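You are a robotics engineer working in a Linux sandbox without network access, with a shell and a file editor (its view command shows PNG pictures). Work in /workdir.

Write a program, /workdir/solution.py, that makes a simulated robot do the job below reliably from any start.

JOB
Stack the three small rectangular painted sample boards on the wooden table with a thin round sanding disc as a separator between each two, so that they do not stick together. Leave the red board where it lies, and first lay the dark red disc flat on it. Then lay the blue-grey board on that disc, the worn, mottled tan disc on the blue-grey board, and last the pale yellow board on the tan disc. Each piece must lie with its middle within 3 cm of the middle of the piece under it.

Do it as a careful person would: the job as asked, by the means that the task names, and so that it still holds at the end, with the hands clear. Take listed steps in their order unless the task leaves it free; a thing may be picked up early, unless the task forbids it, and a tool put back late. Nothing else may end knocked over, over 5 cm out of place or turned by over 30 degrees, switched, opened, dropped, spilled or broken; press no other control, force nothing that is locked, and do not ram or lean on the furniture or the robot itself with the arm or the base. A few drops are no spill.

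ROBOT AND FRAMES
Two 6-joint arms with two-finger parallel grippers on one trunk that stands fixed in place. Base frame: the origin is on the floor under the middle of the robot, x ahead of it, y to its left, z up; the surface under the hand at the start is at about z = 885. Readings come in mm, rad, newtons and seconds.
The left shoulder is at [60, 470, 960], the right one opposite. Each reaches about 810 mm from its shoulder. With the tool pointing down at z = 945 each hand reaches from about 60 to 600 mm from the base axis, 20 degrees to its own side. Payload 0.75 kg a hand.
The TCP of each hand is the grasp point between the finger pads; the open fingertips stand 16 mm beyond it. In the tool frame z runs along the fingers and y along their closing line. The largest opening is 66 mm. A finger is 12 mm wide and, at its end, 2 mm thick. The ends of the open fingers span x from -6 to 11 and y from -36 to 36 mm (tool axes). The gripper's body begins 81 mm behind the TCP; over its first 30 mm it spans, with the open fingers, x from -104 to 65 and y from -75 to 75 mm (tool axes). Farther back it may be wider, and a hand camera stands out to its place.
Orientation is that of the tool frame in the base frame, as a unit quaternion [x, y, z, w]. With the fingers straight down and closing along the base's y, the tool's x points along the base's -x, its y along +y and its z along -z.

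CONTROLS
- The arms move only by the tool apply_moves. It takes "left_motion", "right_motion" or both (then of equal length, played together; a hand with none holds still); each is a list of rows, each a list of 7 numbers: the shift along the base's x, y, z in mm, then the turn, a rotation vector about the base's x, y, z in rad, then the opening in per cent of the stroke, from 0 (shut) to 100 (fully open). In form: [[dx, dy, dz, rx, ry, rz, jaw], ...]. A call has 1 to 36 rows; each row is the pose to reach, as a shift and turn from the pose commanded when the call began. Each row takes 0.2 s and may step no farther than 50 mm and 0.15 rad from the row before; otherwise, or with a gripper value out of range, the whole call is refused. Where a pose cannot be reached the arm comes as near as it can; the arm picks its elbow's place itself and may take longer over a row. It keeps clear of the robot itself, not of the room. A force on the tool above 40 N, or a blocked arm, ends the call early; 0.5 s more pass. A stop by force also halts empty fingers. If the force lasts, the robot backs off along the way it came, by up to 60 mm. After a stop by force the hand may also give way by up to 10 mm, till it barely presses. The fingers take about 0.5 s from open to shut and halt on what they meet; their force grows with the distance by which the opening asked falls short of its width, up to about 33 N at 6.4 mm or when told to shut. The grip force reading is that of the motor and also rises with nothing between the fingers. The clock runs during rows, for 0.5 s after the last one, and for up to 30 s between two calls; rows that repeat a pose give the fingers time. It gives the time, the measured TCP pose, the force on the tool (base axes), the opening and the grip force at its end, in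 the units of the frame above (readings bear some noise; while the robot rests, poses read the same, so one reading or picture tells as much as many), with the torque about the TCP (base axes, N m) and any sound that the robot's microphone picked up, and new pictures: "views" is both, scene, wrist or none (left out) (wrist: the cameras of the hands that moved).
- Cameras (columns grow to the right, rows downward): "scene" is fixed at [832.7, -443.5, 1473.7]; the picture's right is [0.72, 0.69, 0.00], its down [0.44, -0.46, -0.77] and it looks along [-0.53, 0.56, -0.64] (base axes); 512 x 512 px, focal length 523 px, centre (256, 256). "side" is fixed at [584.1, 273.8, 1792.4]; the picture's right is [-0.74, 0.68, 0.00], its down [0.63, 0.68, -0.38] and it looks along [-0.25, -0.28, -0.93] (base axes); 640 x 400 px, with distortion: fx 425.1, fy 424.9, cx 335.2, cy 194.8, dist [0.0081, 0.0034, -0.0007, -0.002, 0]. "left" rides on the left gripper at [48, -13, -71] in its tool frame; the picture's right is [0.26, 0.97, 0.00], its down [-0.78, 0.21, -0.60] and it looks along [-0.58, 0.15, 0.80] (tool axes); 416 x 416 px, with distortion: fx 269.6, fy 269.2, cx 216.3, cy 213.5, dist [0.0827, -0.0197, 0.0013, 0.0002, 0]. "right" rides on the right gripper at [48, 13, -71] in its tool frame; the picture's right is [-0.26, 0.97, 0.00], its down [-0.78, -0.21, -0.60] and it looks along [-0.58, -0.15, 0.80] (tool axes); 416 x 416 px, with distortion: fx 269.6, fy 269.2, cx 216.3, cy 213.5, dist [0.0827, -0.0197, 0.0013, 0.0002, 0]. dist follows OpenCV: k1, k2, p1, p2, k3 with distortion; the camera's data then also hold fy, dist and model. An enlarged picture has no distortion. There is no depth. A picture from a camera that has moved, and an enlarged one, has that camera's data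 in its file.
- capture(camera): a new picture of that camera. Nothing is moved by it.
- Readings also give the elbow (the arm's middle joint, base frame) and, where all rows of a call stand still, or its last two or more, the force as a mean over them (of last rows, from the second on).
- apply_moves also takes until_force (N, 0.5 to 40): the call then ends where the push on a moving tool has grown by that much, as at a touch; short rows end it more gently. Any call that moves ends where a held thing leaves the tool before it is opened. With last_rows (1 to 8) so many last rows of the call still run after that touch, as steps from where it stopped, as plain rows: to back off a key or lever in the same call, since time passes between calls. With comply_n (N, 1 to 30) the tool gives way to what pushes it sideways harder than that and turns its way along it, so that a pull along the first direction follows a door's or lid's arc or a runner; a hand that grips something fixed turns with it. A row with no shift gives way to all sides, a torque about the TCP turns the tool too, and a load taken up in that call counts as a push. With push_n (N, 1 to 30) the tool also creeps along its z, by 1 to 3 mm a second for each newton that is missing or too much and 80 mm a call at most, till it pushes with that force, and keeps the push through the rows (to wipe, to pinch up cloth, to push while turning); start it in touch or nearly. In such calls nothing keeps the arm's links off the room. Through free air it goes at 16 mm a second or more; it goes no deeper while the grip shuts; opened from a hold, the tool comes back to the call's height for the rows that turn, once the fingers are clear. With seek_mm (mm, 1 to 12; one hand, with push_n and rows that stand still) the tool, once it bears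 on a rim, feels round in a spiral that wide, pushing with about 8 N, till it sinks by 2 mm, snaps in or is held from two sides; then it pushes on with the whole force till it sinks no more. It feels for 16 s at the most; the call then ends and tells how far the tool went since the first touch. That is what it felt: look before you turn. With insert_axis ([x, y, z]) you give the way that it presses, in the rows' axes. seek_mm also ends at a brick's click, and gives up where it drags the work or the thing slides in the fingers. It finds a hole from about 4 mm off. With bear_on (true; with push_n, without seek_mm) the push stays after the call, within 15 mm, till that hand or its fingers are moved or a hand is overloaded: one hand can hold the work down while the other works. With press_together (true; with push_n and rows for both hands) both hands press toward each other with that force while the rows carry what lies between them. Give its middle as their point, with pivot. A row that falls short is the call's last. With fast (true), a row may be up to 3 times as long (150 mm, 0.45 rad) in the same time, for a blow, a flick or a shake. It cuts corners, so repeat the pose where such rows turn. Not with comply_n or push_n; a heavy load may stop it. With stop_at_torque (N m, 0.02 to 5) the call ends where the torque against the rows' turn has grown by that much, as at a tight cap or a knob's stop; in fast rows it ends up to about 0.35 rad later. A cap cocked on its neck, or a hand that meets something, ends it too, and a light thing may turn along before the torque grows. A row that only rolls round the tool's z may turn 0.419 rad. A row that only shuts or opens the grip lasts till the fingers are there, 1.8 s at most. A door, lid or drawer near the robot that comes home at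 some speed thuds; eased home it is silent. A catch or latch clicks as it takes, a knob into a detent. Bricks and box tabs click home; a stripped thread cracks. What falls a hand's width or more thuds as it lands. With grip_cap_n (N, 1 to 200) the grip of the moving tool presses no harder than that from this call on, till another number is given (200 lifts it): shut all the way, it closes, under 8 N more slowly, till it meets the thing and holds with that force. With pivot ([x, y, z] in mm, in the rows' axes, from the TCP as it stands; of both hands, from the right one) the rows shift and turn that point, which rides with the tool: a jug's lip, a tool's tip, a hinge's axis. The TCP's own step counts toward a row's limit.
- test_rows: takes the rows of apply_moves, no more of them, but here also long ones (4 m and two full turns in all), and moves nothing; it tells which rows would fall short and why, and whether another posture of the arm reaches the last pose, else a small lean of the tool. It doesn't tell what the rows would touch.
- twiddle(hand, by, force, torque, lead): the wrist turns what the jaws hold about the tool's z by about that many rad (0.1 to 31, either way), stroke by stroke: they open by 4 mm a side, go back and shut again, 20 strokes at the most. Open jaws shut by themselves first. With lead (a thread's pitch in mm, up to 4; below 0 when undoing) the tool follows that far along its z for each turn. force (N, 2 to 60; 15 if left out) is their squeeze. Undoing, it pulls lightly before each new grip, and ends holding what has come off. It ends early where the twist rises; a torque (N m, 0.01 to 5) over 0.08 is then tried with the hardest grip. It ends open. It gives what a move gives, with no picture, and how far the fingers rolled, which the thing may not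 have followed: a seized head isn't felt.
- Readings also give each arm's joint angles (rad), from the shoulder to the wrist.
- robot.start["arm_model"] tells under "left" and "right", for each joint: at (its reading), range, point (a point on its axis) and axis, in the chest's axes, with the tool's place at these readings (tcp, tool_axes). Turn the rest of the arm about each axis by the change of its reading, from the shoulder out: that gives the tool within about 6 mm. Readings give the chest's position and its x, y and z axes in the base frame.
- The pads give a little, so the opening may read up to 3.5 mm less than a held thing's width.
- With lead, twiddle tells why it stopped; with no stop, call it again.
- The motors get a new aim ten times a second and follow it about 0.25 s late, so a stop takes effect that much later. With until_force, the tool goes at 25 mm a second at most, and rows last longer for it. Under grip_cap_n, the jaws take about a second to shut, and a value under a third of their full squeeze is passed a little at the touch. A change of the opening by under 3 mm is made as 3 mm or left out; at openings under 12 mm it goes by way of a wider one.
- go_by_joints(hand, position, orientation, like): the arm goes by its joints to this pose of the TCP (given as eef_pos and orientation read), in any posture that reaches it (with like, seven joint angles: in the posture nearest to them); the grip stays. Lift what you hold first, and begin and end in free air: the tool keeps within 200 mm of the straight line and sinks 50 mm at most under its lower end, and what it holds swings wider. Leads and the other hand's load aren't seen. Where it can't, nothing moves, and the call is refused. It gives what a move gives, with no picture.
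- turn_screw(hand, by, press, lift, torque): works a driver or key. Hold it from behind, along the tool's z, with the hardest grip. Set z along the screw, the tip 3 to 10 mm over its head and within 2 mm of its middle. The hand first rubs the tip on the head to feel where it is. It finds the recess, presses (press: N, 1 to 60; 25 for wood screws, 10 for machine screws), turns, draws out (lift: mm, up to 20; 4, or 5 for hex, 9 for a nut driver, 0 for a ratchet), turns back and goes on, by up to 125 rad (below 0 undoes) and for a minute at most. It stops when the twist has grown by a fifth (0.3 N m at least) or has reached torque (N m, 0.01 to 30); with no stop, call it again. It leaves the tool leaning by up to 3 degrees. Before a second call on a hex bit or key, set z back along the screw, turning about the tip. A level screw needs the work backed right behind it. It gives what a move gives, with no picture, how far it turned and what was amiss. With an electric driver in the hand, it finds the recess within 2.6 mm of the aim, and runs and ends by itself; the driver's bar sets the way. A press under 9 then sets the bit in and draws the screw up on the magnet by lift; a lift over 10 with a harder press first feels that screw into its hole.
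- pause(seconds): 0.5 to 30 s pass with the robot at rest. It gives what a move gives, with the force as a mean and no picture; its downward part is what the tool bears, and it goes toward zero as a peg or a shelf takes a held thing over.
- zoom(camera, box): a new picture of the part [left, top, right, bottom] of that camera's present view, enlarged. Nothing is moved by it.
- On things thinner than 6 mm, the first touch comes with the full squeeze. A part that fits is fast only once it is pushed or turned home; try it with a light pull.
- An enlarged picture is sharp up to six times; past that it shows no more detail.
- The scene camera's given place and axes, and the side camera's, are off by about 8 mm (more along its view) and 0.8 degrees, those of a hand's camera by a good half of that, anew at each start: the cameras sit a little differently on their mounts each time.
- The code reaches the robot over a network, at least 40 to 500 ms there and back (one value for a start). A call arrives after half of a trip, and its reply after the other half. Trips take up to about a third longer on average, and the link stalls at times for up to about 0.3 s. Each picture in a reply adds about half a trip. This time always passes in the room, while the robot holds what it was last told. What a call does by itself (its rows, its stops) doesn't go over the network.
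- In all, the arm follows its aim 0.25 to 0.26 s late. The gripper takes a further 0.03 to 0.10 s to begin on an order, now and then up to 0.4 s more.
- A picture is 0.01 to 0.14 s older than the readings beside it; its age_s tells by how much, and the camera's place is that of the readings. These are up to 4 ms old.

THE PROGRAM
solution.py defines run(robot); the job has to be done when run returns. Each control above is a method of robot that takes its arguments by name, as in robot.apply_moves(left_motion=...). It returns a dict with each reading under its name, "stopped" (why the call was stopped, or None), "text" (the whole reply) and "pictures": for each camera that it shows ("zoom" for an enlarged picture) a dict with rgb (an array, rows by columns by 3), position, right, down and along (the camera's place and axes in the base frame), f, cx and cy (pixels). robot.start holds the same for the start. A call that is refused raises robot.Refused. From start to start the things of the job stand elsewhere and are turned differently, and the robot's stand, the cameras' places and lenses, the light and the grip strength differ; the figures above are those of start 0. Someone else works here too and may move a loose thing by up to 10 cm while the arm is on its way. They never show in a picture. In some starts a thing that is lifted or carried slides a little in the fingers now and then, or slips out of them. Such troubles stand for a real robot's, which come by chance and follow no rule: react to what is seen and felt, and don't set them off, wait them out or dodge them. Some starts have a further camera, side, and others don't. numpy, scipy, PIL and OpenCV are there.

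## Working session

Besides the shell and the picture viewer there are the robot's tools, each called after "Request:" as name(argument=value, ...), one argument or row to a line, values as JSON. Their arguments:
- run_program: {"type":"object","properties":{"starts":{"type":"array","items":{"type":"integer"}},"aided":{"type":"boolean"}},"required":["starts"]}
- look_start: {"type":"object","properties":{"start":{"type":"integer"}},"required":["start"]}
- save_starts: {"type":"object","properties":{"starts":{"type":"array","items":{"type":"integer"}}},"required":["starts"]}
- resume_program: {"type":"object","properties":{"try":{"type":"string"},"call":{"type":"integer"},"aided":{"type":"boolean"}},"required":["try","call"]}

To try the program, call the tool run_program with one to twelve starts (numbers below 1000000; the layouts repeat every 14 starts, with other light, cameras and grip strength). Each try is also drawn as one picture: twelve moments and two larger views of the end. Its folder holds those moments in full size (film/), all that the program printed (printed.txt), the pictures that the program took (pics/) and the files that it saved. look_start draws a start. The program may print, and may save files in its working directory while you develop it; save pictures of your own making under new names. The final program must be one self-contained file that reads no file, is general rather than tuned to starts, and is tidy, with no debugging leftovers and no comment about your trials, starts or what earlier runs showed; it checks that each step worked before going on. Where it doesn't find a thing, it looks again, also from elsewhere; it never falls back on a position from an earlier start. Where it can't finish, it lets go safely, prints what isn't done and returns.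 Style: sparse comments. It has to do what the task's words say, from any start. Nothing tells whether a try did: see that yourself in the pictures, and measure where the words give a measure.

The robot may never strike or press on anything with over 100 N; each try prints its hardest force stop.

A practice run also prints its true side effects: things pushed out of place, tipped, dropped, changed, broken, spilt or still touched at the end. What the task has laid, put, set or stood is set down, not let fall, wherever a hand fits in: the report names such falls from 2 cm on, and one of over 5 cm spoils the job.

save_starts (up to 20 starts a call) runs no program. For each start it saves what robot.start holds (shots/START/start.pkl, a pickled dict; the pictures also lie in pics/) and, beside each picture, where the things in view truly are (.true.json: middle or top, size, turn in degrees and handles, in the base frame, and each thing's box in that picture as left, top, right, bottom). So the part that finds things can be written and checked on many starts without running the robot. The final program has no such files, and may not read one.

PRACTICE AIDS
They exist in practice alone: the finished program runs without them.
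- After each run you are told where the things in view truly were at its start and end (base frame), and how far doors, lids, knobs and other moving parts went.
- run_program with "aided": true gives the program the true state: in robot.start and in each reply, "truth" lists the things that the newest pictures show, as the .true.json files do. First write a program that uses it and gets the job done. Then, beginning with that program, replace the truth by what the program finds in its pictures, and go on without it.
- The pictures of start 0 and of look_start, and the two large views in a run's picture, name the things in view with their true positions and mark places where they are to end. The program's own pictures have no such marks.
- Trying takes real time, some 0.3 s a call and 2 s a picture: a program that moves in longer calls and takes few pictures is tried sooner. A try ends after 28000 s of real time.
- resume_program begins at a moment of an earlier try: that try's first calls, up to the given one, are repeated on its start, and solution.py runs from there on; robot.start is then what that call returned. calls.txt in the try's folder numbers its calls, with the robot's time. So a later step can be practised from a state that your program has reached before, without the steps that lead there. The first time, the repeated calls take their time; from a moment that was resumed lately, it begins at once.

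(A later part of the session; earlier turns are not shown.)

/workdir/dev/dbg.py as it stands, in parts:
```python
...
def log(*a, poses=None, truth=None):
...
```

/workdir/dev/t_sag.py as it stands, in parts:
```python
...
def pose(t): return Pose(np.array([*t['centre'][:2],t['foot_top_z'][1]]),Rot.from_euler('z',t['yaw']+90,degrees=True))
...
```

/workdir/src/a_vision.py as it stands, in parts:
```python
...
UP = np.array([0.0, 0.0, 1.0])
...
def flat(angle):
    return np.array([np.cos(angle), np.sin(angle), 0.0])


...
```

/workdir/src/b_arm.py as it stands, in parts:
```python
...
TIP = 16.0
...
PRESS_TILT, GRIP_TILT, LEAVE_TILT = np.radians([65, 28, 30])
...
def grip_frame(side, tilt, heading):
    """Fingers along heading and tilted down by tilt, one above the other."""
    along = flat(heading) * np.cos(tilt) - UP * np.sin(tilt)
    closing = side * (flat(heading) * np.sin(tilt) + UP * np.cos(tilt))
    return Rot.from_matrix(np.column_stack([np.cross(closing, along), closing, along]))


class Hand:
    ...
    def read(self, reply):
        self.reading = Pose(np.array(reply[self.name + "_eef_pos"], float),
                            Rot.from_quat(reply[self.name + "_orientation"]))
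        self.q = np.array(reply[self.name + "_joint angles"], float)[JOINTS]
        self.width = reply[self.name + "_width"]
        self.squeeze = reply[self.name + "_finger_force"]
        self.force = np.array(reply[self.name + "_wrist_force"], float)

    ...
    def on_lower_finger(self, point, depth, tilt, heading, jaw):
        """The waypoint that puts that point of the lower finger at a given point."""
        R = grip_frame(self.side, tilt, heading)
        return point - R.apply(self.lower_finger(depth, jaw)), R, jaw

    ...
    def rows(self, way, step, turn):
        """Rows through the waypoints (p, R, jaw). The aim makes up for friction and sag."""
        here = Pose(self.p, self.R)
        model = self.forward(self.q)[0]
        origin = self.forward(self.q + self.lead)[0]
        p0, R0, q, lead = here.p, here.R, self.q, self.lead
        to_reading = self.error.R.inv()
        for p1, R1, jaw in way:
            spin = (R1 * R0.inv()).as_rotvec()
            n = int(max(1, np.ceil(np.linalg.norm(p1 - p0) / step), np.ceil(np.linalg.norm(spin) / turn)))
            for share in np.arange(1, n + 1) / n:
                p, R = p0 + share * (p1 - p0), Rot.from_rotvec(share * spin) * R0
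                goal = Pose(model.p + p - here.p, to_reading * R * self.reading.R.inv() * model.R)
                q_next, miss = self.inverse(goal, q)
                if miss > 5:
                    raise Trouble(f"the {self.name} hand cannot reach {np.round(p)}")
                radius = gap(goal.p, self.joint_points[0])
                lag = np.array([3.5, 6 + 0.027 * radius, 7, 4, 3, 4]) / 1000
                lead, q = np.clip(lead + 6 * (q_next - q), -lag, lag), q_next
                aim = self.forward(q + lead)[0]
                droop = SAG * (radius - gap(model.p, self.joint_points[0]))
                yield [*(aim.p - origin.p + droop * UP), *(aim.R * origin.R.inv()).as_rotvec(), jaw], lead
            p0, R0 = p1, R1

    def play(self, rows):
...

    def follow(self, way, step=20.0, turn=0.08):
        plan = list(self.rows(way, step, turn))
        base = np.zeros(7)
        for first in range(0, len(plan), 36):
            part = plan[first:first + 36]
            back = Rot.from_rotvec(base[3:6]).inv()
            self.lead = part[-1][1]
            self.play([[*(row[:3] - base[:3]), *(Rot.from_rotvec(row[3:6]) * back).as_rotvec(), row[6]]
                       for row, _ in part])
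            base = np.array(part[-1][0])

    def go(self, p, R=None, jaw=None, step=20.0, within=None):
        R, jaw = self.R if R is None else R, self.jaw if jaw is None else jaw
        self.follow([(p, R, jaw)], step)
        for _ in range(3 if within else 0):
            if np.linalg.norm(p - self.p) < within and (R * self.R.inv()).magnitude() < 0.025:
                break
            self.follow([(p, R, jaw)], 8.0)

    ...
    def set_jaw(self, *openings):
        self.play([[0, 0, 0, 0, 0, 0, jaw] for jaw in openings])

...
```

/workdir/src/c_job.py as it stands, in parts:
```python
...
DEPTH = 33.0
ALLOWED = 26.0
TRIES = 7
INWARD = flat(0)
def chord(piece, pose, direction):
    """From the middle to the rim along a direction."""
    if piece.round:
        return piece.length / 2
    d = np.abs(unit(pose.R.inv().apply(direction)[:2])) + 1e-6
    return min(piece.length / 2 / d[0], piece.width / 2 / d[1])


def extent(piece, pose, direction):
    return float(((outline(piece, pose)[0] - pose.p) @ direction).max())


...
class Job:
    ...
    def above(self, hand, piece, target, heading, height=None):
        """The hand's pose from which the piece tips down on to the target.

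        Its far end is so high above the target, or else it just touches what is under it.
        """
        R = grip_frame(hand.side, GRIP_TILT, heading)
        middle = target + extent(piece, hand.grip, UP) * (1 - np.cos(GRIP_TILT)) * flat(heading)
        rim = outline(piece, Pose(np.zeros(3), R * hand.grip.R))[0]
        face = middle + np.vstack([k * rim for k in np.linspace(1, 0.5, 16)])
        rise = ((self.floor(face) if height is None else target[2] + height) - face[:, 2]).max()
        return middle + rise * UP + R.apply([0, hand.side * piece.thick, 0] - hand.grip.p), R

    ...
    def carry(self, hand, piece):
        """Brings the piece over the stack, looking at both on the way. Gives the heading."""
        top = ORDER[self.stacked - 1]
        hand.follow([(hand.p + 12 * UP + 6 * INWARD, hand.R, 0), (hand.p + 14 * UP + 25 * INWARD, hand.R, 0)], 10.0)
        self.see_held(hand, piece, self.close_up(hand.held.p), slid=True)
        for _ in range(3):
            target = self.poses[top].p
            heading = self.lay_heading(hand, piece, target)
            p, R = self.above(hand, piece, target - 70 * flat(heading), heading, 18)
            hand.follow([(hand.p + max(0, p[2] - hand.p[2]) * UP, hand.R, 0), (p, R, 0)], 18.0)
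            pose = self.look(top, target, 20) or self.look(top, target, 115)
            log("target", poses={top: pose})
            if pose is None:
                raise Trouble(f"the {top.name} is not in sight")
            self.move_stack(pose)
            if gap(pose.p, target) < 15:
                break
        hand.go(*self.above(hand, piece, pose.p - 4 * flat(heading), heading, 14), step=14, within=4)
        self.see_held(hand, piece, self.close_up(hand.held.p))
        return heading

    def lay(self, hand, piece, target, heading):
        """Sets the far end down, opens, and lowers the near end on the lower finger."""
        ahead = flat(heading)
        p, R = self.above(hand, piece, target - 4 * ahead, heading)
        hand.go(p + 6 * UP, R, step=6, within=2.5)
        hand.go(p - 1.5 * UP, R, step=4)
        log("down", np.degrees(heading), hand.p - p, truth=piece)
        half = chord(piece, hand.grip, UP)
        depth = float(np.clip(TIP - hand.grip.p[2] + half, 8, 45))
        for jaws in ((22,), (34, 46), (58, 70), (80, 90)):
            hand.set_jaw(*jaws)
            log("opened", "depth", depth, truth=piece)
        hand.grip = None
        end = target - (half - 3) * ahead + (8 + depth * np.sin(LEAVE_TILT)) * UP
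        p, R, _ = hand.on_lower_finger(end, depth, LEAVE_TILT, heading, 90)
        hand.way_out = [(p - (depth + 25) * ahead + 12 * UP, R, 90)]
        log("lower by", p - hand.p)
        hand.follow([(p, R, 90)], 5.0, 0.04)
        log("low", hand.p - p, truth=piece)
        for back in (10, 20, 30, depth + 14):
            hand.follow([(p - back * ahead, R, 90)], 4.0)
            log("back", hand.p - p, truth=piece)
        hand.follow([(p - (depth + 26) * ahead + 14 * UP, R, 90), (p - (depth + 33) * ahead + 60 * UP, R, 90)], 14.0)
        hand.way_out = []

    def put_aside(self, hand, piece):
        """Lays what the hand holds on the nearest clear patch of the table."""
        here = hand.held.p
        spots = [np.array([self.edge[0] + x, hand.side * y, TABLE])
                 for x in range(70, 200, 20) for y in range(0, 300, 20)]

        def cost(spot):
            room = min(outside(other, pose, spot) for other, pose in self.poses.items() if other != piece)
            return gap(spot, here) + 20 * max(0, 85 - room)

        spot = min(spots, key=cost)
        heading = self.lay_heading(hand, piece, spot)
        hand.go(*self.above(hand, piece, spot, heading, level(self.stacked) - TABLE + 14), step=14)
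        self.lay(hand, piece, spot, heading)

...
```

```bash
cd /workdir && cat dev/dbg.py dev/build.sh dev/show.sh dev/sheet.py dev/lib.py; ls runs
```

```text
# ---- development tail
_R = {}
_NAMES = dict(zip(ORDER, ['brick', 'new', 'slate', 'used', 'straw']))
np.set_printoptions(precision=1, suppress=True, linewidth=220)
def _true(piece):
    for t in _R.get('truth') or []:
        if t['name'].startswith(_NAMES[piece]): return t
def _box(piece):
    v = _R['job'].scene; c = np.array(_true(piece)['centre']); h = [h for h in _R['job'].hands if h.p[2] < 1020]
    c = h[0].p + [35, 0, -20] if h else c
    uv = v.project(c); half = 120 * v.focal[0] / np.linalg.norm(c - v.pos)
    k = np.clip(uv - half, 0, v.size - 2 * half)
    return [int(x) for x in (*k, *(k + 2 * half))]
_init = Job.__init__
def _job_init(self, robot):
    _init(self, robot); _R['job'] = self
Job.__init__ = _job_init
def _fmt(a):
    if isinstance(a, float): return f'{a:.2f}'
    if isinstance(a, (list, tuple)): return '(' + ' '.join(_fmt(v) for v in a) + ')'
    return str(a)
_DEEP = True
def log(*a, poses=None, truth=None):
    out = f"[{_R['n']} {_R.get('clock', 0):.0f}s] " + ' '.join(_fmt(v) for v in a)
    if truth is not None and _R.get("aided") and _DEEP:
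        _R['robot'].zoom(camera='scene', box=_box(truth)); t = _true(truth)
        out += f" TRUE {t and (t['centre'], t['yaw'], t['tilt'])}"
    for piece, pose in (poses or {}).items():
        t = _true(piece)
        if pose is None: out += f' {_NAMES[piece]}=None'; continue
        c = pose.p - pose.R.apply([0, 0, piece.thick / 2]); tilt = np.degrees(np.arccos(min(1, pose.R.apply(UP)[2])))
        out += f" {_NAMES[piece]}={c}" + (f" tilt {tilt:.0f}" if tilt > .5 else '') + (f" err{c - t['centre']} y{t['yaw']:.0f} t{t['tilt']}" if t else '')
    print(out)
class _Spy:
    def __init__(s, r): s._r = r; s.start = r.start; s.Refused = r.Refused
    def __getattr__(s, k):
        f = getattr(s._r, k)
        def g(**kw):
            _R['n'] += 1
            o = f(**kw)
            if o.get('truth') is not None: _R['truth'] = o['truth']
            if 'clock' in o: _R['clock'] = o['clock']
            if o.get('stopped'): print('STOPPED', o['stopped'])
            for line in o['text'].split('\n'):
                if 'reach' in line or 'sound' in line or 'thud' in line: print('NOTE', _R['n'], line)
            return o
        return g
_run = run
def run(robot):
    _R.update(n=0, robot=_Spy(robot), aided='truth' in robot.start, truth=robot.start.get('truth'))
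    _run(_R['robot'])
#!/bin/bash
cd /workdir
cat src/a_vision.py src/b_arm.py src/c_job.py dev/dbg.py > solution.py
python3 -c "import runpy; runpy.run_path('solution.py')"
#!/bin/bash
# show.sh run-prefix pattern
for d in /workdir/runs/$1*; do echo "== $d"; grep -E "$2" $d/printed.txt | grep -v '   find'; done
import sys,glob,cv2,numpy as np,os
# usage: sheet.py run_prefix [pattern ...] -> view/a.png
run=sorted(glob.glob(f'/workdir/runs/{sys.argv[1]}*'))[-1] if sys.argv[1]!='last' else sorted(glob.glob('/workdir/runs/*'))[-1]
size=int(os.environ.get('S',384)); cols=int(os.environ.get('C',4))
fs=[]
for pat in sys.argv[2:]: fs+=sorted(glob.glob(f'{run}/{pat}' if '/' in pat else f'{run}/pics/{pat}.png'))
ims=[]
for f in fs:
    im=cv2.imread(f); k=size/max(im.shape[:2]); im=cv2.resize(im,None,fx=k,fy=k,interpolation=cv2.INTER_AREA)
    im=(255*(im/255.)**0.75).astype(np.uint8)
    im=np.pad(im,((0,size-im.shape[0]),(0,size-im.shape[1]),(0,0))); cv2.putText(im,os.path.basename(f)[:-4],(4,14),0,.5,(0,255,0),1); ims.append(im)
while len(ims)%cols: ims.append(np.zeros_like(ims[0]))
cv2.imwrite('/workdir/view/a.png',np.vstack([np.hstack(ims[i:i+cols]) for i in range(0,len(ims),cols)]))
import pickle,json,glob,numpy as np,cv2
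def load(s): return pickle.load(open(f'/workdir/shots/{s}/start.pkl','rb'))
def truth(s):
    T={}
    for f in glob.glob(f'/workdir/shots/{s}/pics/*.true.json'):
        for t in json.load(open(f))['things']: T[t['name']]=t
    return T
def project(p,P):
    P=np.asarray(P,float); d=P-np.asarray(p['position'])
    z=d@np.asarray(p['along']); x=d@np.asarray(p['right'])/z; y=d@np.asarray(p['down'])/z
    if p.get('dist') is not None:
        k1,k2,p1,p2,k3=p['dist']; r=x*x+y*y; g=1+k1*r+k2*r*r+k3*r**3
        x,y=x*g+2*p1*x*y+p2*(r+2*x*x),y*g+p1*(r+2*y*y)+2*p2*x*y
    return np.stack([p['cx']+p['f']*x,p['cy']+p.get('fy',p['f'])*y],-1)
def top(p,z,x0=0,x1=800,y0=-600,y1=600,s=2.0):
    X,Y=np.meshgrid(np.arange(x0,x1,s),np.arange(y0,y1,s),indexing='ij')
    uv=project(p,np.stack([X,Y,np.full_like(X,z,dtype=float)],-1)).astype(np.float32)
    return cv2.remap(p['rgb'],uv[...,0]-.5,uv[...,1]-.5,cv2.INTER_LINEAR)
def pic(path):
    d=json.load(open(path+'.json')); d['rgb']=cv2.imread(path+'.png')[...,::-1].copy(); return d
002_start0
003_start0
004_start0
005_start0
006_start0
006_start5
007_start0
008_start0
008_start5
009_start0
010_start0
010_start1
010_start3
010_start4
011_start0
011_start4
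```

```bash
cd /workdir && cat runs/011_start4/printed.txt | grep -v '   find' | cut -c1-220; ls runs/011_start4 runs/011_start4/pics | head -150
```

```text
[4 10s] height red board -5.23 0.93
[5 10s] height dark red disc -5.22 1.00
[6 10s] height blue-grey board -2.73 0.98
[7 10s] height tan disc -1.22 0.98
[8 10s] height pale yellow board -3.47 1.00
[8 10s] start fit [13.7  3.4 -4.3] [ 0.6 -0.6  1. ] (0.68 0.79 0.95)
[8 10s] start fit [14.9  7.5 -1.3] [ 1.1  0.8 -1.5] (0.76 0.92)
[9 10s] shift [14.3  5.5 -3.5] edge (250.28 0.00)
[10 10s] review new=[390.  218.8 886. ] err[ 0.  -1.2  0. ] y90 t0 slate=[535.8 191.5 888. ] err[ 0.8 -3.5  0. ] y90 t0 used=[ 389.8 -121.   886. ] err[-0.2 -1.   0. ] y90 t0 straw=[ 563.5 -178.9  888. ] err[ 1.5 -0.9 -0
[14 24s] hover [-1.3 -1.5 23.6] route ([271.8 195.  887. ]) new=[390.  218.9 886. ] err[ 0.  -1.1  0. ] y90 t0
[16 26s] press 4.60 [ 2.5 -2.7  7.4]
[17 27s] press 1.20 [ 2.9 -3.3  6.6]
[18 28s] press 0.60 [ 1.9 -3.8 12. ]
[19 28s] press 0.20 [ 0.3 -1.9 16.7]
[20 30s] drag [351.3 200.4 902.1] strain [ -5.8  -0.6 -12.4] [12.  -7.7  6.4]
[21 32s] drag [303.2 188.2 902. ] strain [ -6.8  -0.2 -12.2] [10.5 -8.6  8. ]
[22 32s] dragged [295.7 194.6 887. ] new=[300.5 193.7 886. ] err[-0.5 -1.3  0. ] y90 t0
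[23 34s] drag [277.7 187.2 901.9] strain [ -6.2   1.  -11.7] [ 10.  -11.3   7.3]
[26 38s] at edge 23.48 new=[274.3 193.9 886. ] err[-0.7 -1.1  0. ] y90 t0
[27 38s] wrist [-0.6  0.7 -0.3] [ 0.7 -0.3 -0.2] (0.88 1.00)
[30 44s] lifted TRUE ([279.0, 194.0, 904.0], 90.0, 16)
[32 46s] shut 1.00 21.80 (0.00 16.90) depth 33.00 TRUE ([293.0, 194.0, 926.0], 91.0, 28)
[35 48s] held [ 2.   3.9 -0.4] [-0.6  0.6  0.5] (0.91) 1.00 21.90 new=[317.5 195.  937.3] tilt 29 err[-0.5  0.   0.3] y91 t28
[37 51s] target brick=[413.6  46.8 888. ] err[ 0.6 -0.2 -0. ] y16 t0
[39 53s] held [ 0.5 -0.1 -0.8] [ 0.2  0.5 -0.2] (0.89) 1.00 22.30 new=[418.   45.6 935.3] tilt 29 err[-0.  -0.4  0.3] y91 t28
[42 56s] down -0.00 [-0.9 -0.4 -1.9] TRUE ([417.0, 46.0, 917.0], 91.0, 27)
[44 57s] opened depth 31.12 TRUE ([415.0, 46.0, 912.0], 93.0, 25)
[46 59s] opened depth 31.12 TRUE ([414.0, 46.0, 908.0], 93.0, 21)
[48 60s] opened depth 31.12 TRUE ([413.0, 46.0, 904.0], 93.0, 17)
[50 62s] opened depth 31.12 TRUE ([413.0, 46.0, 902.0], 93.0, 13)
[51 62s] lower by [ 7.9  4.5 -4.9]
[52 63s] low [ 0.8  0.7 -2.4] TRUE ([422.0, 49.0, 898.0], 91.0, 10)
[54 64s] back [-10.9  -1.6   4.8] TRUE ([422.0, 49.0, 898.0], 91.0, 11)
[56 66s] back [-19.    0.5   0.9] TRUE ([422.0, 49.0, 896.0], 91.0, 7)
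[58 67s] back [-30.8  -0.4  -0.7] TRUE ([422.0, 49.0, 892.0], 91.0, 0)
[60 69s] back [-44.8   1.   -1.1] TRUE ([422.0, 49.0, 892.0], 91.0, 0)
[65 74s] laid [8.4 2.4 2. ] new=[422.   49.1 892. ] err[-0.   0.1 -0. ] y91 t0
[69 83s] hover [-2.2 -1.3 24. ] route ([270.8 195.  891. ]) slate=[535.9 194.8 888. ] err[ 0.9 -0.2  0. ] y90 t0
[71 85s] press 4.10 [ 4.7 -3.4  6.5]
[72 86s] press 0.80 [ 4.4 -3.4  6.3]
[73 86s] press 0.50 [ 5.1 -4.6 10.5]
[74 87s] press 0.20 [ 7.7 -5.8 13.9]
[75 89s] drag [492.8 187.8 906.1] strain [ -2.6  -1.1 -12.4] [ 14.7 -10.    4.4]
[76 91s] drag [444.8 188.5 906. ] strain [ -3.9  -0.2 -13.1] [ 13.6 -10.    5. ]
[77 92s] drag [397.2 189.4 905.9] strain [ -4.6  -0.5 -14. ] [ 11.9 -11.3   7.9]
[78 94s] drag [349.2 189.1 905.9] strain [ -5.    0.4 -13.7] [ 12.8 -10.9   5.9]
[79 95s] drag [301.  188.1 905.7] strain [ -6.7   1.4 -14. ] [11.6 -9.6  8. ]
[80 95s] dragged [294.5 193.6 891. ] slate=[306.5 194.3 888. ] err[-0.5 -0.7  0. ] y90 t0
[81 97s] drag [269.6 186.4 906. ] strain [ -7.2   1.7 -14.1] [ 10.8 -10.4  10.8]
[84 102s] at edge 24.29 slate=[275.1 193.9 888. ] err[-0.9 -0.1  0. ] y90 t0
[85 102s] wrist [-1.9  1.2  1.5] [ 0.9 -0.1 -0. ] (0.90 1.00)
[88 107s] lifted TRUE ([281.0, 194.0, 905.0], 90.0, 16)
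[90 111s] shut 5.00 22.00 (0.00 17.00) depth 33.00 TRUE ([294.0, 194.0, 922.0], 90.0, 29)
[93 112s] held [ 1.4  1.4 -4. ] [-1.   0.9  0.2] (0.91) 5.00 22.80 slate=[317.2 195.1 932.8] tilt 29 err[-1.8  2.1 -2.2] y90 t29
[95 115s] target new=[422.   48.9 892. ] err[-0.  -0.1 -0. ] y91 t0
[97 117s] held [ 0.8 -0.3 -1.5] [-0.1 -0.2 -0.2] (0.92) 5.00 22.10 slate=[427.1  48.  938.1] tilt 28 err[-0.9  2.  -2.9] y90 t28
[99 120s] down -0.00 [-1.1 -1.6 -2. ] TRUE ([426.0, 46.0, 926.0], 89.0, 28)
[101 121s] opened depth 29.88 TRUE ([426.0, 46.0, 921.0], 91.0, 29)
[103 122s] opened depth 29.88 TRUE ([426.0, 46.0, 916.0], 91.0, 24)
[105 124s] opened depth 29.88 TRUE ([425.0, 47.0, 912.0], 91.0, 20)
[107 125s] opened depth 29.88 TRUE ([424.0, 47.0, 909.0], 91.0, 17)
[108 125s] lower by [ 7.5  3.2 -9.6]
[109 126s] low [0.7 0.9 1.9] TRUE ([433.0, 49.0, 904.0], 89.0, 14)
[111 128s] back [-10.1  -0.3  -2.7] TRUE ([431.0, 49.0, 900.0], 90.0, 10)
[113 129s] back [-20.2  -0.5   2.9] TRUE ([431.0, 49.0, 900.0], 90.0, 11)
[115 130s] back [-30.5   0.1   0.1] TRUE ([431.0, 50.0, 896.0], 90.0, 0)
[117 132s] back [-43.8  -0.1   0.1] TRUE ([431.0, 50.0, 896.0], 90.0, 0)
[122 137s] laid [9.3 0.4 6. ] slate=[431.2  49.3 896. ] err[ 0.2 -0.7 -0. ] y90 t0
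[126 145s] hover [-1.1  0.6 23.7] route ([ 270.8 -165.   887. ]) used=[ 390.1 -120.6  886. ] err[ 0.1 -0.6  0. ] y90 t0
[128 147s] press 4.80 [1.7 2.7 6.3]
[129 148s] press 0.90 [1.7 2.  6.8]
[130 149s] press -0.70 [ 3.2  5.5 11.2]
[131 150s] press -0.90 [ 0.4  3.3 16. ]
[132 151s] drag [ 348.9 -139.   900.9] strain [ -4.8  -0.6 -12.3] [11.1 12.2  6.1]
[133 153s] drag [ 300.1 -160.6  900.8] strain [ -5.6  -0.8 -12.3] [ 9.3 12.1  7.2]
[134 153s] dragged [ 293.6 -165.4  887. ] used=[ 297.3 -163.   886. ] err[-0.7 -1.   0. ] y90 t0
[135 154s] drag [ 277.8 -160.3  900.8] strain [ -7.2  -0.3 -12.3] [10.2  9.4  6.3]
[138 159s] at edge 24.03 used=[ 273.9 -163.   886. ] err[-1.1 -1.   0. ] y91 t0
[139 159s] wrist [-0.9  1.2  0.8] [-1.  -1.   1.3] (0.91 1.00)
[142 165s] lifted TRUE ([280.0, -161.0, 905.0], 90.0, 17)
[144 167s] shut 1.00 21.40 (0.00 17.40) depth 33.00 TRUE ([293.0, -161.0, 925.0], 90.0, 29)
[147 169s] held [ 3.2 -2.   3.1] [-0.5  0.6  0.5] (0.93) 1.00 22.30 used=[ 317.7 -162.6  939.2] tilt 29 err[-0.3 -1.6  2.2] y90 t29
[149 172s] target slate=[431.2  49.2 896. ] err[ 0.2 -0.8 -0. ] y90 t0
[151 174s] held [-0.4 -1.1  0. ] [ 0.   0.1 -0. ] (0.90) 1.00 22.20 used=[434.8  48.9 943.5] tilt 28 err[ 0.8 -1.1  2.5] y89 t28
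[153 176s] down 0.00 [0.2 0.1 0.5] TRUE ([435.0, 51.0, 929.0], 89.0, 27)
[155 178s] opened depth 31.73 TRUE ([434.0, 51.0, 925.0], 89.0, 24)
[157 179s] opened depth 31.73 TRUE ([433.0, 51.0, 920.0], 89.0, 19)
[159 181s] opened depth 31.73 TRUE ([433.0, 51.0, 916.0], 90.0, 15)
[161 183s] opened depth 31.73 TRUE ([433.0, 51.0, 913.0], 89.0, 12)
[162 183s] lower by [  7.3  -2.4 -11. ]
[163 184s] low [ 0.3  0.3 -0.7] TRUE ([441.0, 50.0, 907.0], 90.0, 8)
[165 186s] back [-10.5   1.    1. ] TRUE ([440.0, 50.0, 906.0], 90.0, 7)
[167 187s] back [-20.8  -0.9  -0.1] TRUE ([438.0, 49.0, 904.0], 91.0, 4)
[169 188s] back [-28.6   1.1   0.4] TRUE ([439.0, 49.0, 900.0], 91.0, 0)
[171 190s] back [-46.2  -0.3  -0. ] TRUE ([439.0, 49.0, 900.0], 91.0, 0)
[176 196s] laid [ 7.7 -0.4  2. ] used=[438.9  48.8 900. ] err[-0.1 -0.2 -0. ] y91 t0
[180 204s] hover [-1.   1.1 24.5] route ([ 269.7 -195.   891. ]) straw=[ 563.5 -178.8  888. ] err[ 1.5 -0.8  0. ] y90 t0
[182 207s] press 7.00 [4.4 2.7 6.6]
[183 208s] press 2.70 [3.7 1.7 5.5]
[184 209s] press 0.10 [4.5 2.6 8. ]
[185 209s] press -0.00 [4.  3.6 9.6]
[186 211s] drag [ 515.6 -178.3  905.4] strain [ -3.3   0.6 -11.9] [16.2 10.7  2.7]
[187 213s] drag [ 462.6 -181.6  905.2] strain [ -4.8   0.1 -13.8] [12.9  9.8  4.8]
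[188 214s] drag [ 410.3 -184.8  905.1] strain [ -6.1   0.1 -14.9] [12.2 10.3  7.4]
[189 216s] drag [ 357.7 -186.9  905. ] strain [ -7.4  -0.9 -14.7] [12.   9.9  6.2]
[190 218s] drag [ 301.3 -189.   904.4] strain [ -8.   -1.6 -14.6] [11.6  9.1  8.2]
[191 218s] dragged [ 294.8 -193.6  891. ] straw=[ 305.8 -191.4  888. ] err[-0.2 -1.4 -0. ] y91 t0
[192 219s] drag [ 271.8 -186.7  904.2] strain [ -9.5  -2.3 -14.5] [11.3  8.5 11.6]
[195 224s] at edge 25.54 straw=[ 275.3 -189.5  888. ] err[-0.7 -1.5 -0. ] y91 t0
[196 224s] wrist [-0.7  0.9  2.3] [-1.  -1.1  1.3] (0.86 1.00)
[199 229s] lifted TRUE ([282.0, -188.0, 906.0], 91.0, 17)
[201 232s] shut 5.00 21.50 (0.00 17.20) depth 31.66 TRUE ([295.0, -187.0, 925.0], 90.0, 28)
[204 234s] held [ 2.9 -1.9  2.1] [-1.3  0.5  0.2] (0.93) 5.00 22.10 straw=[ 319.6 -189.1  939.1] tilt 29 err[ 0.6 -2.1  3.1] y91 t28
[206 238s] target used=[439.   48.7 900. ] err[-0.  -0.3 -0. ] y91 t0
[208 240s] held [-1.5  1.2 -3.1] [ 0.1  0.2 -0.6] (0.91) 5.00 22.00 straw=[442.8  50.2 944.2] tilt 28 err[-0.2  0.2 -0.8] y88 t28
[212 243s] down 0.00 [ 0.5 -2.1 -2.3] TRUE ([444.0, 46.0, 932.0], 89.0, 28)
[214 245s] opened depth 30.15 TRUE ([448.0, 46.0, 928.0], 88.0, 24)
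[216 246s] opened depth 30.15 TRUE ([488.0, 30.0, 903.0], 84.0, 1)
[218 248s] opened depth 30.15 TRUE ([488.0, 30.0, 903.0], 84.0, 1)
[220 249s] opened depth 30.15 TRUE ([488.0, 30.0, 903.0], 84.0, 1)
[221 249s] lower by [ 5.7 -0.1 -9.6]
[222 250s] low [ 0.7 -1.1  0.7] TRUE ([488.0, 30.0, 903.0], 84.0, 1)
[224 252s] back [-10.8   1.7   1. ] TRUE ([488.0, 30.0, 903.0], 84.0, 1)
[226 253s] back [-19.6   0.7   0.7] TRUE ([488.0, 30.0, 903.0], 84.0, 1)
[228 254s] back [-31.   -0.4  -0.4] TRUE ([488.0, 30.0, 903.0], 84.0, 1)
[230 256s] back [-44.3   0.1  -0.5] TRUE ([488.0, 30.0, 903.0], 84.0, 1)
[235 262s] laid [ 49.7 -18.9   6. ] straw=[488.6  29.8 904. ] err[ 0.6 -0.2  1. ] y84 t1
[240 271s]    wrist look straw=None
[240 271s] hover [-2.3  0.7 20.5] route ([564.8  -6.6 891. ] [ 269.7 -210.   891. ]) straw=None
While at the pale yellow board: the pale yellow board has moved.
Stopped: a move was refused: row 1 steps farther than a row can; nothing moved. Not stacked: pale yellow board.
runs/011_start4:
calls.txt
film
film.png
pics
printed.txt
solution.py

runs/011_start4/pics:
000_left.json
000_left.png
000_right.json
000_right.png
000_scene.json
000_scene.png
000_side.json
000_side.png
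005_scene.json
005_scene.png
006_zoom.json
006_zoom.png
007_zoom.json
007_zoom.png
008_zoom.json
008_zoom.png
009_zoom.json
009_zoom.png
010_zoom.json
010_zoom.png
011_scene.json
011_scene.png
012_scene.json
012_scene.png
017_zoom.json
017_zoom.png
026_zoom.json
026_zoom.png
031_zoom.json
031_zoom.png
032_left.json
032_left.png
037_zoom.json
037_zoom.png
040_zoom.json
040_zoom.png
042_zoom.json
042_zoom.png
044_zoom.json
044_zoom.png
047_zoom.json
047_zoom.png
051_zoom.json
051_zoom.png
053_zoom.json
053_zoom.png
056_zoom.json
056_zoom.png
058_zoom.json
058_zoom.png
060_zoom.json
060_zoom.png
062_zoom.json
062_zoom.png
065_zoom.json
065_zoom.png
067_zoom.json
067_zoom.png
069_zoom.json
069_zoom.png
071_zoom.json
071_zoom.png
075_scene.json
075_scene.png
076_zoom.json
076_zoom.png
081_zoom.json
081_zoom.png
094_zoom.json
094_zoom.png
099_zoom.json
099_zoom.png
100_left.json
100_left.png
105_zoom.json
105_zoom.png
108_zoom.json
108_zoom.png
110_zoom.json
110_zoom.png
112_zoom.json
112_zoom.png
115_zoom.json
115_zoom.png
118_zoom.json
118_zoom.png
120_zoom.json
120_zoom.png
122_zoom.json
122_zoom.png
125_zoom.json
125_zoom.png
127_zoom.json
127_zoom.png
129_zoom.json
129_zoom.png
131_zoom.json
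131_zoom.png
133_zoom.json
133_zoom.png
136_zoom.json
136_zoom.png
138_zoom.json
138_zoom.png
141_scene.json
141_scene.png
142_zoom.json
142_zoom.png
147_zoom.json
147_zoom.png
156_zoom.json
156_zoom.png
160_zoom.json
160_zoom.png
161_right.json
161_right.png
166_zoom.json
166_zoom.png
168_zoom.json
168_zoom.png
170_zoom.json
170_zoom.png
173_zoom.json
173_zoom.png
175_zoom.json
175_zoom.png
178_zoom.json
178_zoom.png
180_zoom.json
180_zoom.png
182_zoom.json
182_zoom.png
184_zoom.json
184_zoom.png
187_zoom.json
187_zoom.png
189_zoom.json
189_zoom.png
191_zoom.json
191_zoom.png
193_zoom.json
```

```bash
cd /workdir && cat runs/011_start0/printed.txt | grep -E 'target|held|down|opened|lower|low|back|laid' | cut -c1-220
```

```text
[3 10s]    find pale yellow board 0.92 0.84
[8 10s] height pale yellow board 14.38 1.00
[8 10s]    find pale yellow board 0.93 1.00
[10 10s]    find pale yellow board 0.93 1.00
[34 48s] held [ 4.3 -2.7  2.3] [-0.6  0.4  0.6] (0.91) 0.70 32.90 new=[321.3 191.4 939.5] tilt 28 err[6.3 5.4 1.5] y125 t28
[36 51s] target brick=[454.   48.5 888. ] err[6.  3.5 0. ] y110 t0
[38 52s] held [ 1.6 -5.1 -1.5] [-0.4  0.1  0.4] (0.86) 0.70 32.60 new=[460.9  42.9 935.3] tilt 28 err[4.9 2.9 0.3] y124 t28
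[40 55s] down -0.00 [-1.5 -0.  -0.9] TRUE ([452.0, 47.0, 921.0], 124.0, 27)
[42 56s] opened depth 30.30 TRUE ([450.0, 47.0, 916.0], 125.0, 23)
[44 58s] opened depth 30.30 TRUE ([448.0, 47.0, 911.0], 126.0, 18)
[46 59s] opened depth 30.30 TRUE ([448.0, 47.0, 908.0], 126.0, 14)
[48 60s] opened depth 30.30 TRUE ([447.0, 47.0, 904.0], 127.0, 11)
[49 60s] lower by [ 9.5 -2.4 -6.8]
[50 61s] low [1.5 0.9 3.3] TRUE ([457.0, 45.0, 902.0], 128.0, 11)
[52 63s] back [-10.1  -0.8  -2.6] TRUE ([455.0, 45.0, 898.0], 129.0, 6)
[54 64s] back [-20.2  -0.2   1.3] TRUE ([452.0, 45.0, 899.0], 129.0, 6)
[56 66s] back [-29.4   0.5  -0.4] TRUE ([452.0, 45.0, 892.0], 129.0, 0)
[58 67s] back [-45.3   0.8   0. ] TRUE ([452.0, 45.0, 892.0], 129.0, 0)
[62 73s]    find pale yellow board 0.93 1.00
[63 73s] laid [ 3.1 -0.8  2. ] new=[457.1  47.7 892. ] err[5.1 2.7 0. ] y129 t0
[93 114s] held [ 2.7  1.  -0.9] [-0.6 -0.4  1.3] (0.93) 4.90 33.50 slate=[319.2 193.  936.3] tilt 28 err[ 4.2  8.  -0.7] y92 t28
[95 117s] target new=[457.5  47.5 892. ] err[5.5 2.5 0. ] y129 t0
[97 119s] held [ 6.6 -7.6 -3. ] [-1.6  1.1 -1. ] (0.93) 4.90 32.80 slate=[468.2  39.1 935.9] tilt 29 err[ 3.2  4.1 -0.1] y90 t29
[99 121s] down -0.00 [-1.5  0.6 -1.2] TRUE ([458.0, 46.0, 925.0], 90.0, 27)
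[101 122s] opened depth 30.14 TRUE ([457.0, 46.0, 922.0], 90.0, 25)
[103 124s] opened depth 30.14 TRUE ([459.0, 46.0, 917.0], 90.0, 20)
[105 125s] opened depth 30.14 TRUE ([458.0, 46.0, 913.0], 90.0, 16)
[107 127s] opened depth 30.14 TRUE ([457.0, 46.0, 910.0], 89.0, 13)
[108 127s] lower by [  7.9   0.1 -10.4]
[109 128s] low [1.7 1.1 1.7] TRUE ([467.0, 47.0, 905.0], 89.0, 10)
[111 130s] back [-10.3  -0.9  -2.1] TRUE ([462.0, 46.0, 902.0], 90.0, 7)
[113 131s] back [-19.4  -0.7   2.2] TRUE ([463.0, 46.0, 896.0], 90.0, 0)
[115 133s] back [-31.1   0.9  -0.7] TRUE ([463.0, 46.0, 896.0], 90.0, 0)
[117 134s] back [-43.8  -0.7   0.9] TRUE ([463.0, 46.0, 896.0], 90.0, 0)
[121 140s]    find pale yellow board 0.93 1.00
[122 140s] laid [11.   0.9  6. ] slate=[468.5  48.4 896. ] err[5.5 2.4 0. ] y90 t0
[148 172s] held [ 1.8 -1.5  1.3] [ 0.9  0.6 -0.9] (0.93) 0.70 32.80 used=[ 315.2 -162.9  937.9] tilt 29 err[1.2 3.1 0.9] y90 t29
[150 176s] target slate=[468.6  48.2 896. ] err[5.6 2.2 0. ] y90 t0
[152 178s] held [ 4.9 -0.6 -4.4] [ 0.2  1.7 -0.2] (0.84) 0.70 33.10 used=[477.4  47.8 939.1] tilt 30 err[5.4 1.8 1.1] y92 t30
[157 182s] down 0.00 [-0.5  0.5 -0.2] TRUE ([469.0, 46.0, 929.0], 92.0, 27)
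[159 183s] opened depth 32.08 TRUE ([467.0, 46.0, 924.0], 92.0, 22)
[161 185s] opened depth 32.08 TRUE ([466.0, 46.0, 918.0], 92.0, 17)
[163 186s] opened depth 32.08 TRUE ([465.0, 46.0, 915.0], 92.0, 14)
[165 187s] opened depth 32.08 TRUE ([463.0, 46.0, 911.0], 92.0, 11)
[166 187s] lower by [ 8.5 -2.3 -5.2]
[167 189s] low [ 0.3 -1.5  1.7] TRUE ([471.0, 45.0, 909.0], 93.0, 10)
[169 190s] back [-9.   2.2  4.1] TRUE ([470.0, 47.0, 909.0], 92.0, 9)
[171 192s] back [-19.8   0.2   1.3] TRUE ([467.0, 46.0, 906.0], 92.0, 7)
[173 193s] back [-30.3  -1.1  -1.4] TRUE ([466.0, 45.0, 903.0], 93.0, 3)
[175 195s] back [-45.9   0.8   0.6] TRUE ([467.0, 45.0, 900.0], 93.0, 0)
[179 201s]    find pale yellow board 0.93 1.00
[180 201s] laid [ 3.6 -0.9  2. ] used=[472.2  47.3 900. ] err[5.2 2.3 0. ] y93 t0
[185 210s]    find pale yellow board 0.79 0.79
[194 221s]    find pale yellow board 0.71 0.86
[198 227s]    find pale yellow board 0.91 0.93
[207 237s] held [ 2.5 -0.8 -0.9] [1.3 0.1 0.5] (0.93) 4.90 33.00 straw=[ 319.1 -173.4  936.7] tilt 29 err[ 0.1  3.6 -0.3] y88 t28
[209 241s] target used=[472.5  47.  900. ] err[5.5 2.  0. ] y93 t0
[211 243s] held [10.7 -0.4 -7.6] [0.6 1.7 0.8] (0.92) 4.90 32.80 straw=[488.   46.3 939.2] tilt 30 err[5.  2.3 0.2] y92 t30
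[215 247s] down 0.00 [ 1.3 -0.2 -3.7] TRUE ([475.0, 44.0, 931.0], 92.0, 27)
[217 248s] opened depth 29.54 TRUE ([478.0, 44.0, 925.0], 92.0, 23)
[219 249s] opened depth 29.54 TRUE ([479.0, 44.0, 921.0], 92.0, 18)
[221 250s] opened depth 29.54 TRUE ([479.0, 43.0, 916.0], 92.0, 14)
[223 252s] opened depth 29.54 TRUE ([478.0, 43.0, 913.0], 92.0, 10)
[224 252s] lower by [ 4.5 -0.4 -3.5]
[225 253s] low [-1.   0.2  1.9] TRUE ([481.0, 44.0, 912.0], 92.0, 10)
[227 254s] back [-9.4  2.3  3.7] TRUE ([479.0, 44.0, 912.0], 91.0, 10)
[229 256s] back [-19.6  -1.7   1. ] TRUE ([479.0, 43.0, 904.0], 92.0, 0)
[231 257s] back [-30.3   2.    0.9] TRUE ([479.0, 43.0, 904.0], 92.0, 0)
[233 259s] back [-43.6  -0.5  -0.2] TRUE ([479.0, 43.0, 904.0], 92.0, 0)
[237 265s]    find pale yellow board 0.93 0.76
[238 265s]    find pale yellow board 0.94 1.00
[238 265s] laid [11.4 -1.4  6. ] straw=[483.9  45.6 904. ] err[4.9 2.6 0. ] y92 t0
```

```bash
cd /workdir && ls runs/011_start4/pics | grep zoom.png | tail -22 | tr '\n' ' '; S=400 C=4 python3 dev/sheet.py 011_start4 '2[3-5]*_zoom'
```

```text
197_zoom.png 202_zoom.png 206_zoom.png 218_zoom.png 223_zoom.png 228_zoom.png 231_zoom.png 233_zoom.png 235_zoom.png 237_zoom.png 242_zoom.png 245_zoom.png 247_zoom.png 249_zoom.png 251_zoom.png 253_zoom.png 255_zoom.png 257_zoom.png 259_zoom.png 261_zoom.png 266_zoom.png 270_zoom.png 
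```

View /workdir/view/a.png

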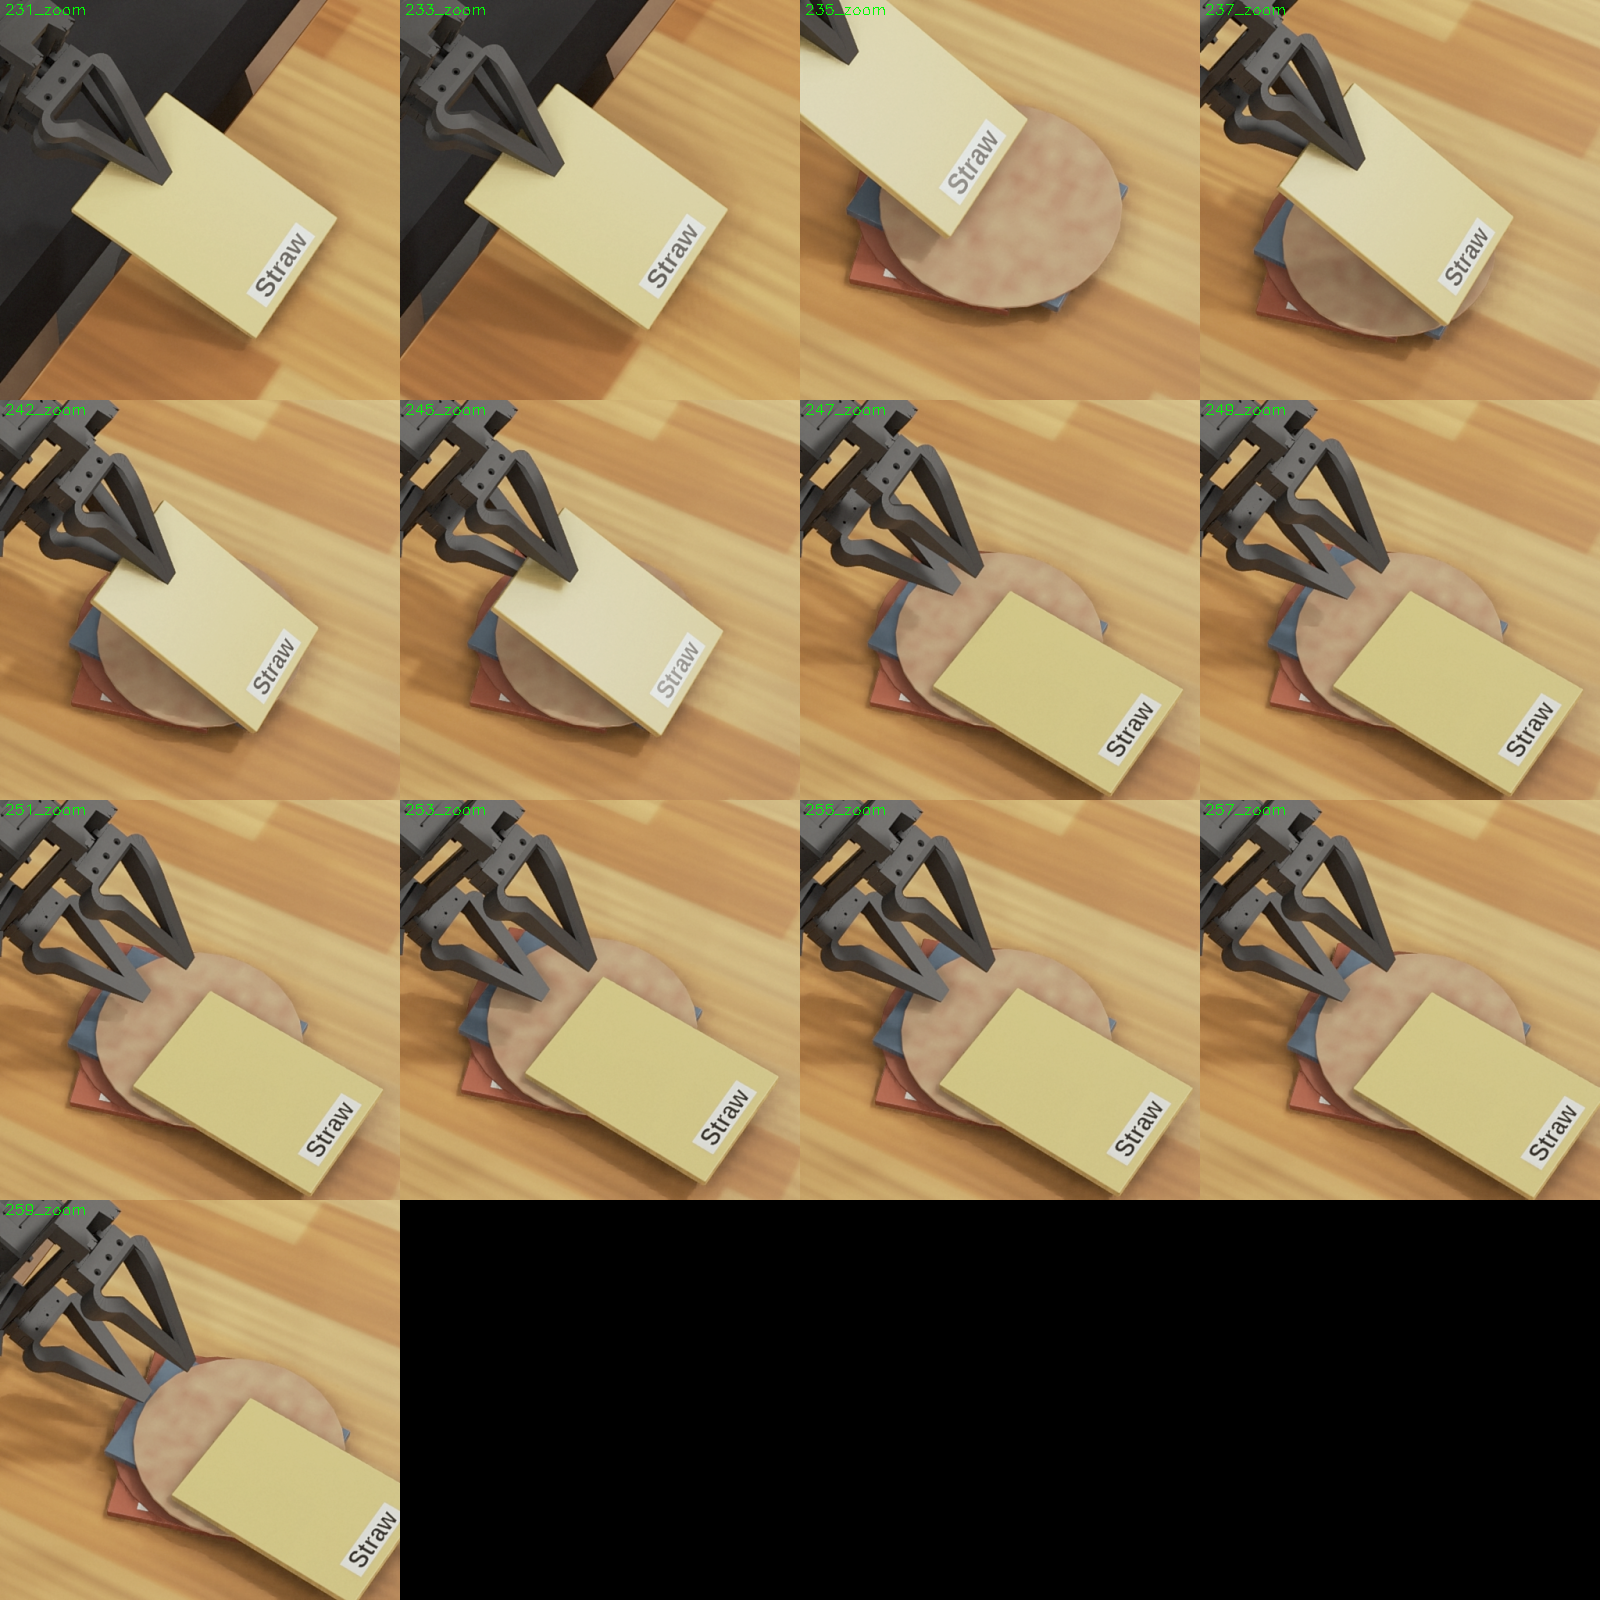

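```bash
cd /workdir && python3 - <<'EOF'
import re
b=open('src/b_arm.py').read()
old=b[b.index("    def follow(self, way"):b.index("    def go(self")]
new='''    def follow(self, way, step=20.0, turn=0.08):
        plan, last = [], np.zeros(7)
        for row, lead in self.rows(way, step, turn):
            change = np.r_[(row - last)[:6], 0]
            n = int(max(np.linalg.norm(change[:3]) / 42, np.linalg.norm(change[3:]) / 0.13))
            plan += [(row - change * k / (n + 1), lead) for k in range(n, -1, -1)]
            last = row
        base = np.zeros(7)
        for first in range(0, len(plan), 36):
            part = plan[first:first + 36]
            back = Rot.from_rotvec(base[3:6]).inv()
            self.lead = part[-1][1]
            self.play([[*(row[:3] - base[:3]), *(Rot.from_rotvec(row[3:6]) * back).as_rotvec(), row[6]]
                       for row, _ in part])
            base = part[-1][0]

'''
b=b.replace(old,new)
b=b.replace("yield [*(aim.p - origin.p + droop * UP), *(aim.R * origin.R.inv()).as_rotvec(), jaw], lead","yield np.r_[aim.p - origin.p + droop * UP, (aim.R * origin.R.inv()).as_rotvec(), jaw], lead")
open('src/b_arm.py','w').write(b)

c=open('src/c_job.py').read()
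old=c[c.index("    def lay(self, hand"):c.index("    def put_aside")]
new='''    def lay(self, hand, piece, target, heading):
        """Sets the far end down, opens, and lowers the near end on the lower finger."""
        ahead = flat(heading)
        p, R = self.above(hand, piece, target, heading)
        hand.go(p + 6 * UP, R, step=6, within=2.5)
        hand.go(p - 1.5 * UP, R, step=4)
        log("down", np.degrees(heading), hand.p - p, truth=piece)
        half = chord(piece, hand.grip, UP)
        depth = float(np.clip(TIP - hand.grip.p[2] + half, 8, 45))
        hand.set_jaw(22, 34, 46, 58, 70, 80, 90)
        log("opened", "depth", depth, truth=piece)
        hand.grip = None
        end = target - (half + 3) * ahead + (8 + depth * np.sin(LEAVE_TILT)) * UP
        p, R, _ = hand.on_lower_finger(end, depth, LEAVE_TILT, heading, 90)
        hand.way_out = [(p - (depth + 25) * ahead + 12 * UP, R, 90)]
        log("lower by", p - hand.p)
        hand.follow([(p, R, 90)], 5.0, 0.04)
        log("low", hand.p - p, truth=piece)
        hand.follow([(p - (depth + 14) * ahead, R, 90)], 4.0)
        log("back", hand.p - p, truth=piece)
        hand.follow([(p - (depth + 26) * ahead + 14 * UP, R, 90), (p - (depth + 33) * ahead + 60 * UP, R, 90)], 14.0)
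        hand.way_out = []

'''
c=c.replace(old,new)
c=c.replace('''        """The hand's pose from which the piece tips down on to the target.

        Its far end is so high above the target, or else it just touches what is under it.
        """
        R = grip_frame(hand.side, GRIP_TILT, heading)
        middle = target + extent(piece, hand.grip, UP) * (1 - np.cos(GRIP_TILT)) * flat(heading)
''','''        """The hand's pose that holds the piece a little short of the target.

        Its far end is so high above the target, or else it just touches what is under it.
        """
        R = grip_frame(hand.side, GRIP_TILT, heading)
        middle = target - SHORT * flat(heading)
''')
c=c.replace("target - 70 * flat(heading), heading, 18)","target - 60 * flat(heading), heading, 18)")
c=c.replace("self.above(hand, piece, pose.p - 4 * flat(heading), heading, 14)","self.above(hand, piece, pose.p, heading, 14)")
c=c.replace("ALLOWED = 26.0\n","SHORT = 8.0\nALLOWED = 26.0\n")
open('src/c_job.py','w').write(c)
EOF
sed -i 's/^_DEEP = True/_DEEP = False/' dev/dbg.py; dev/build.sh
```

```text
(no output)
```

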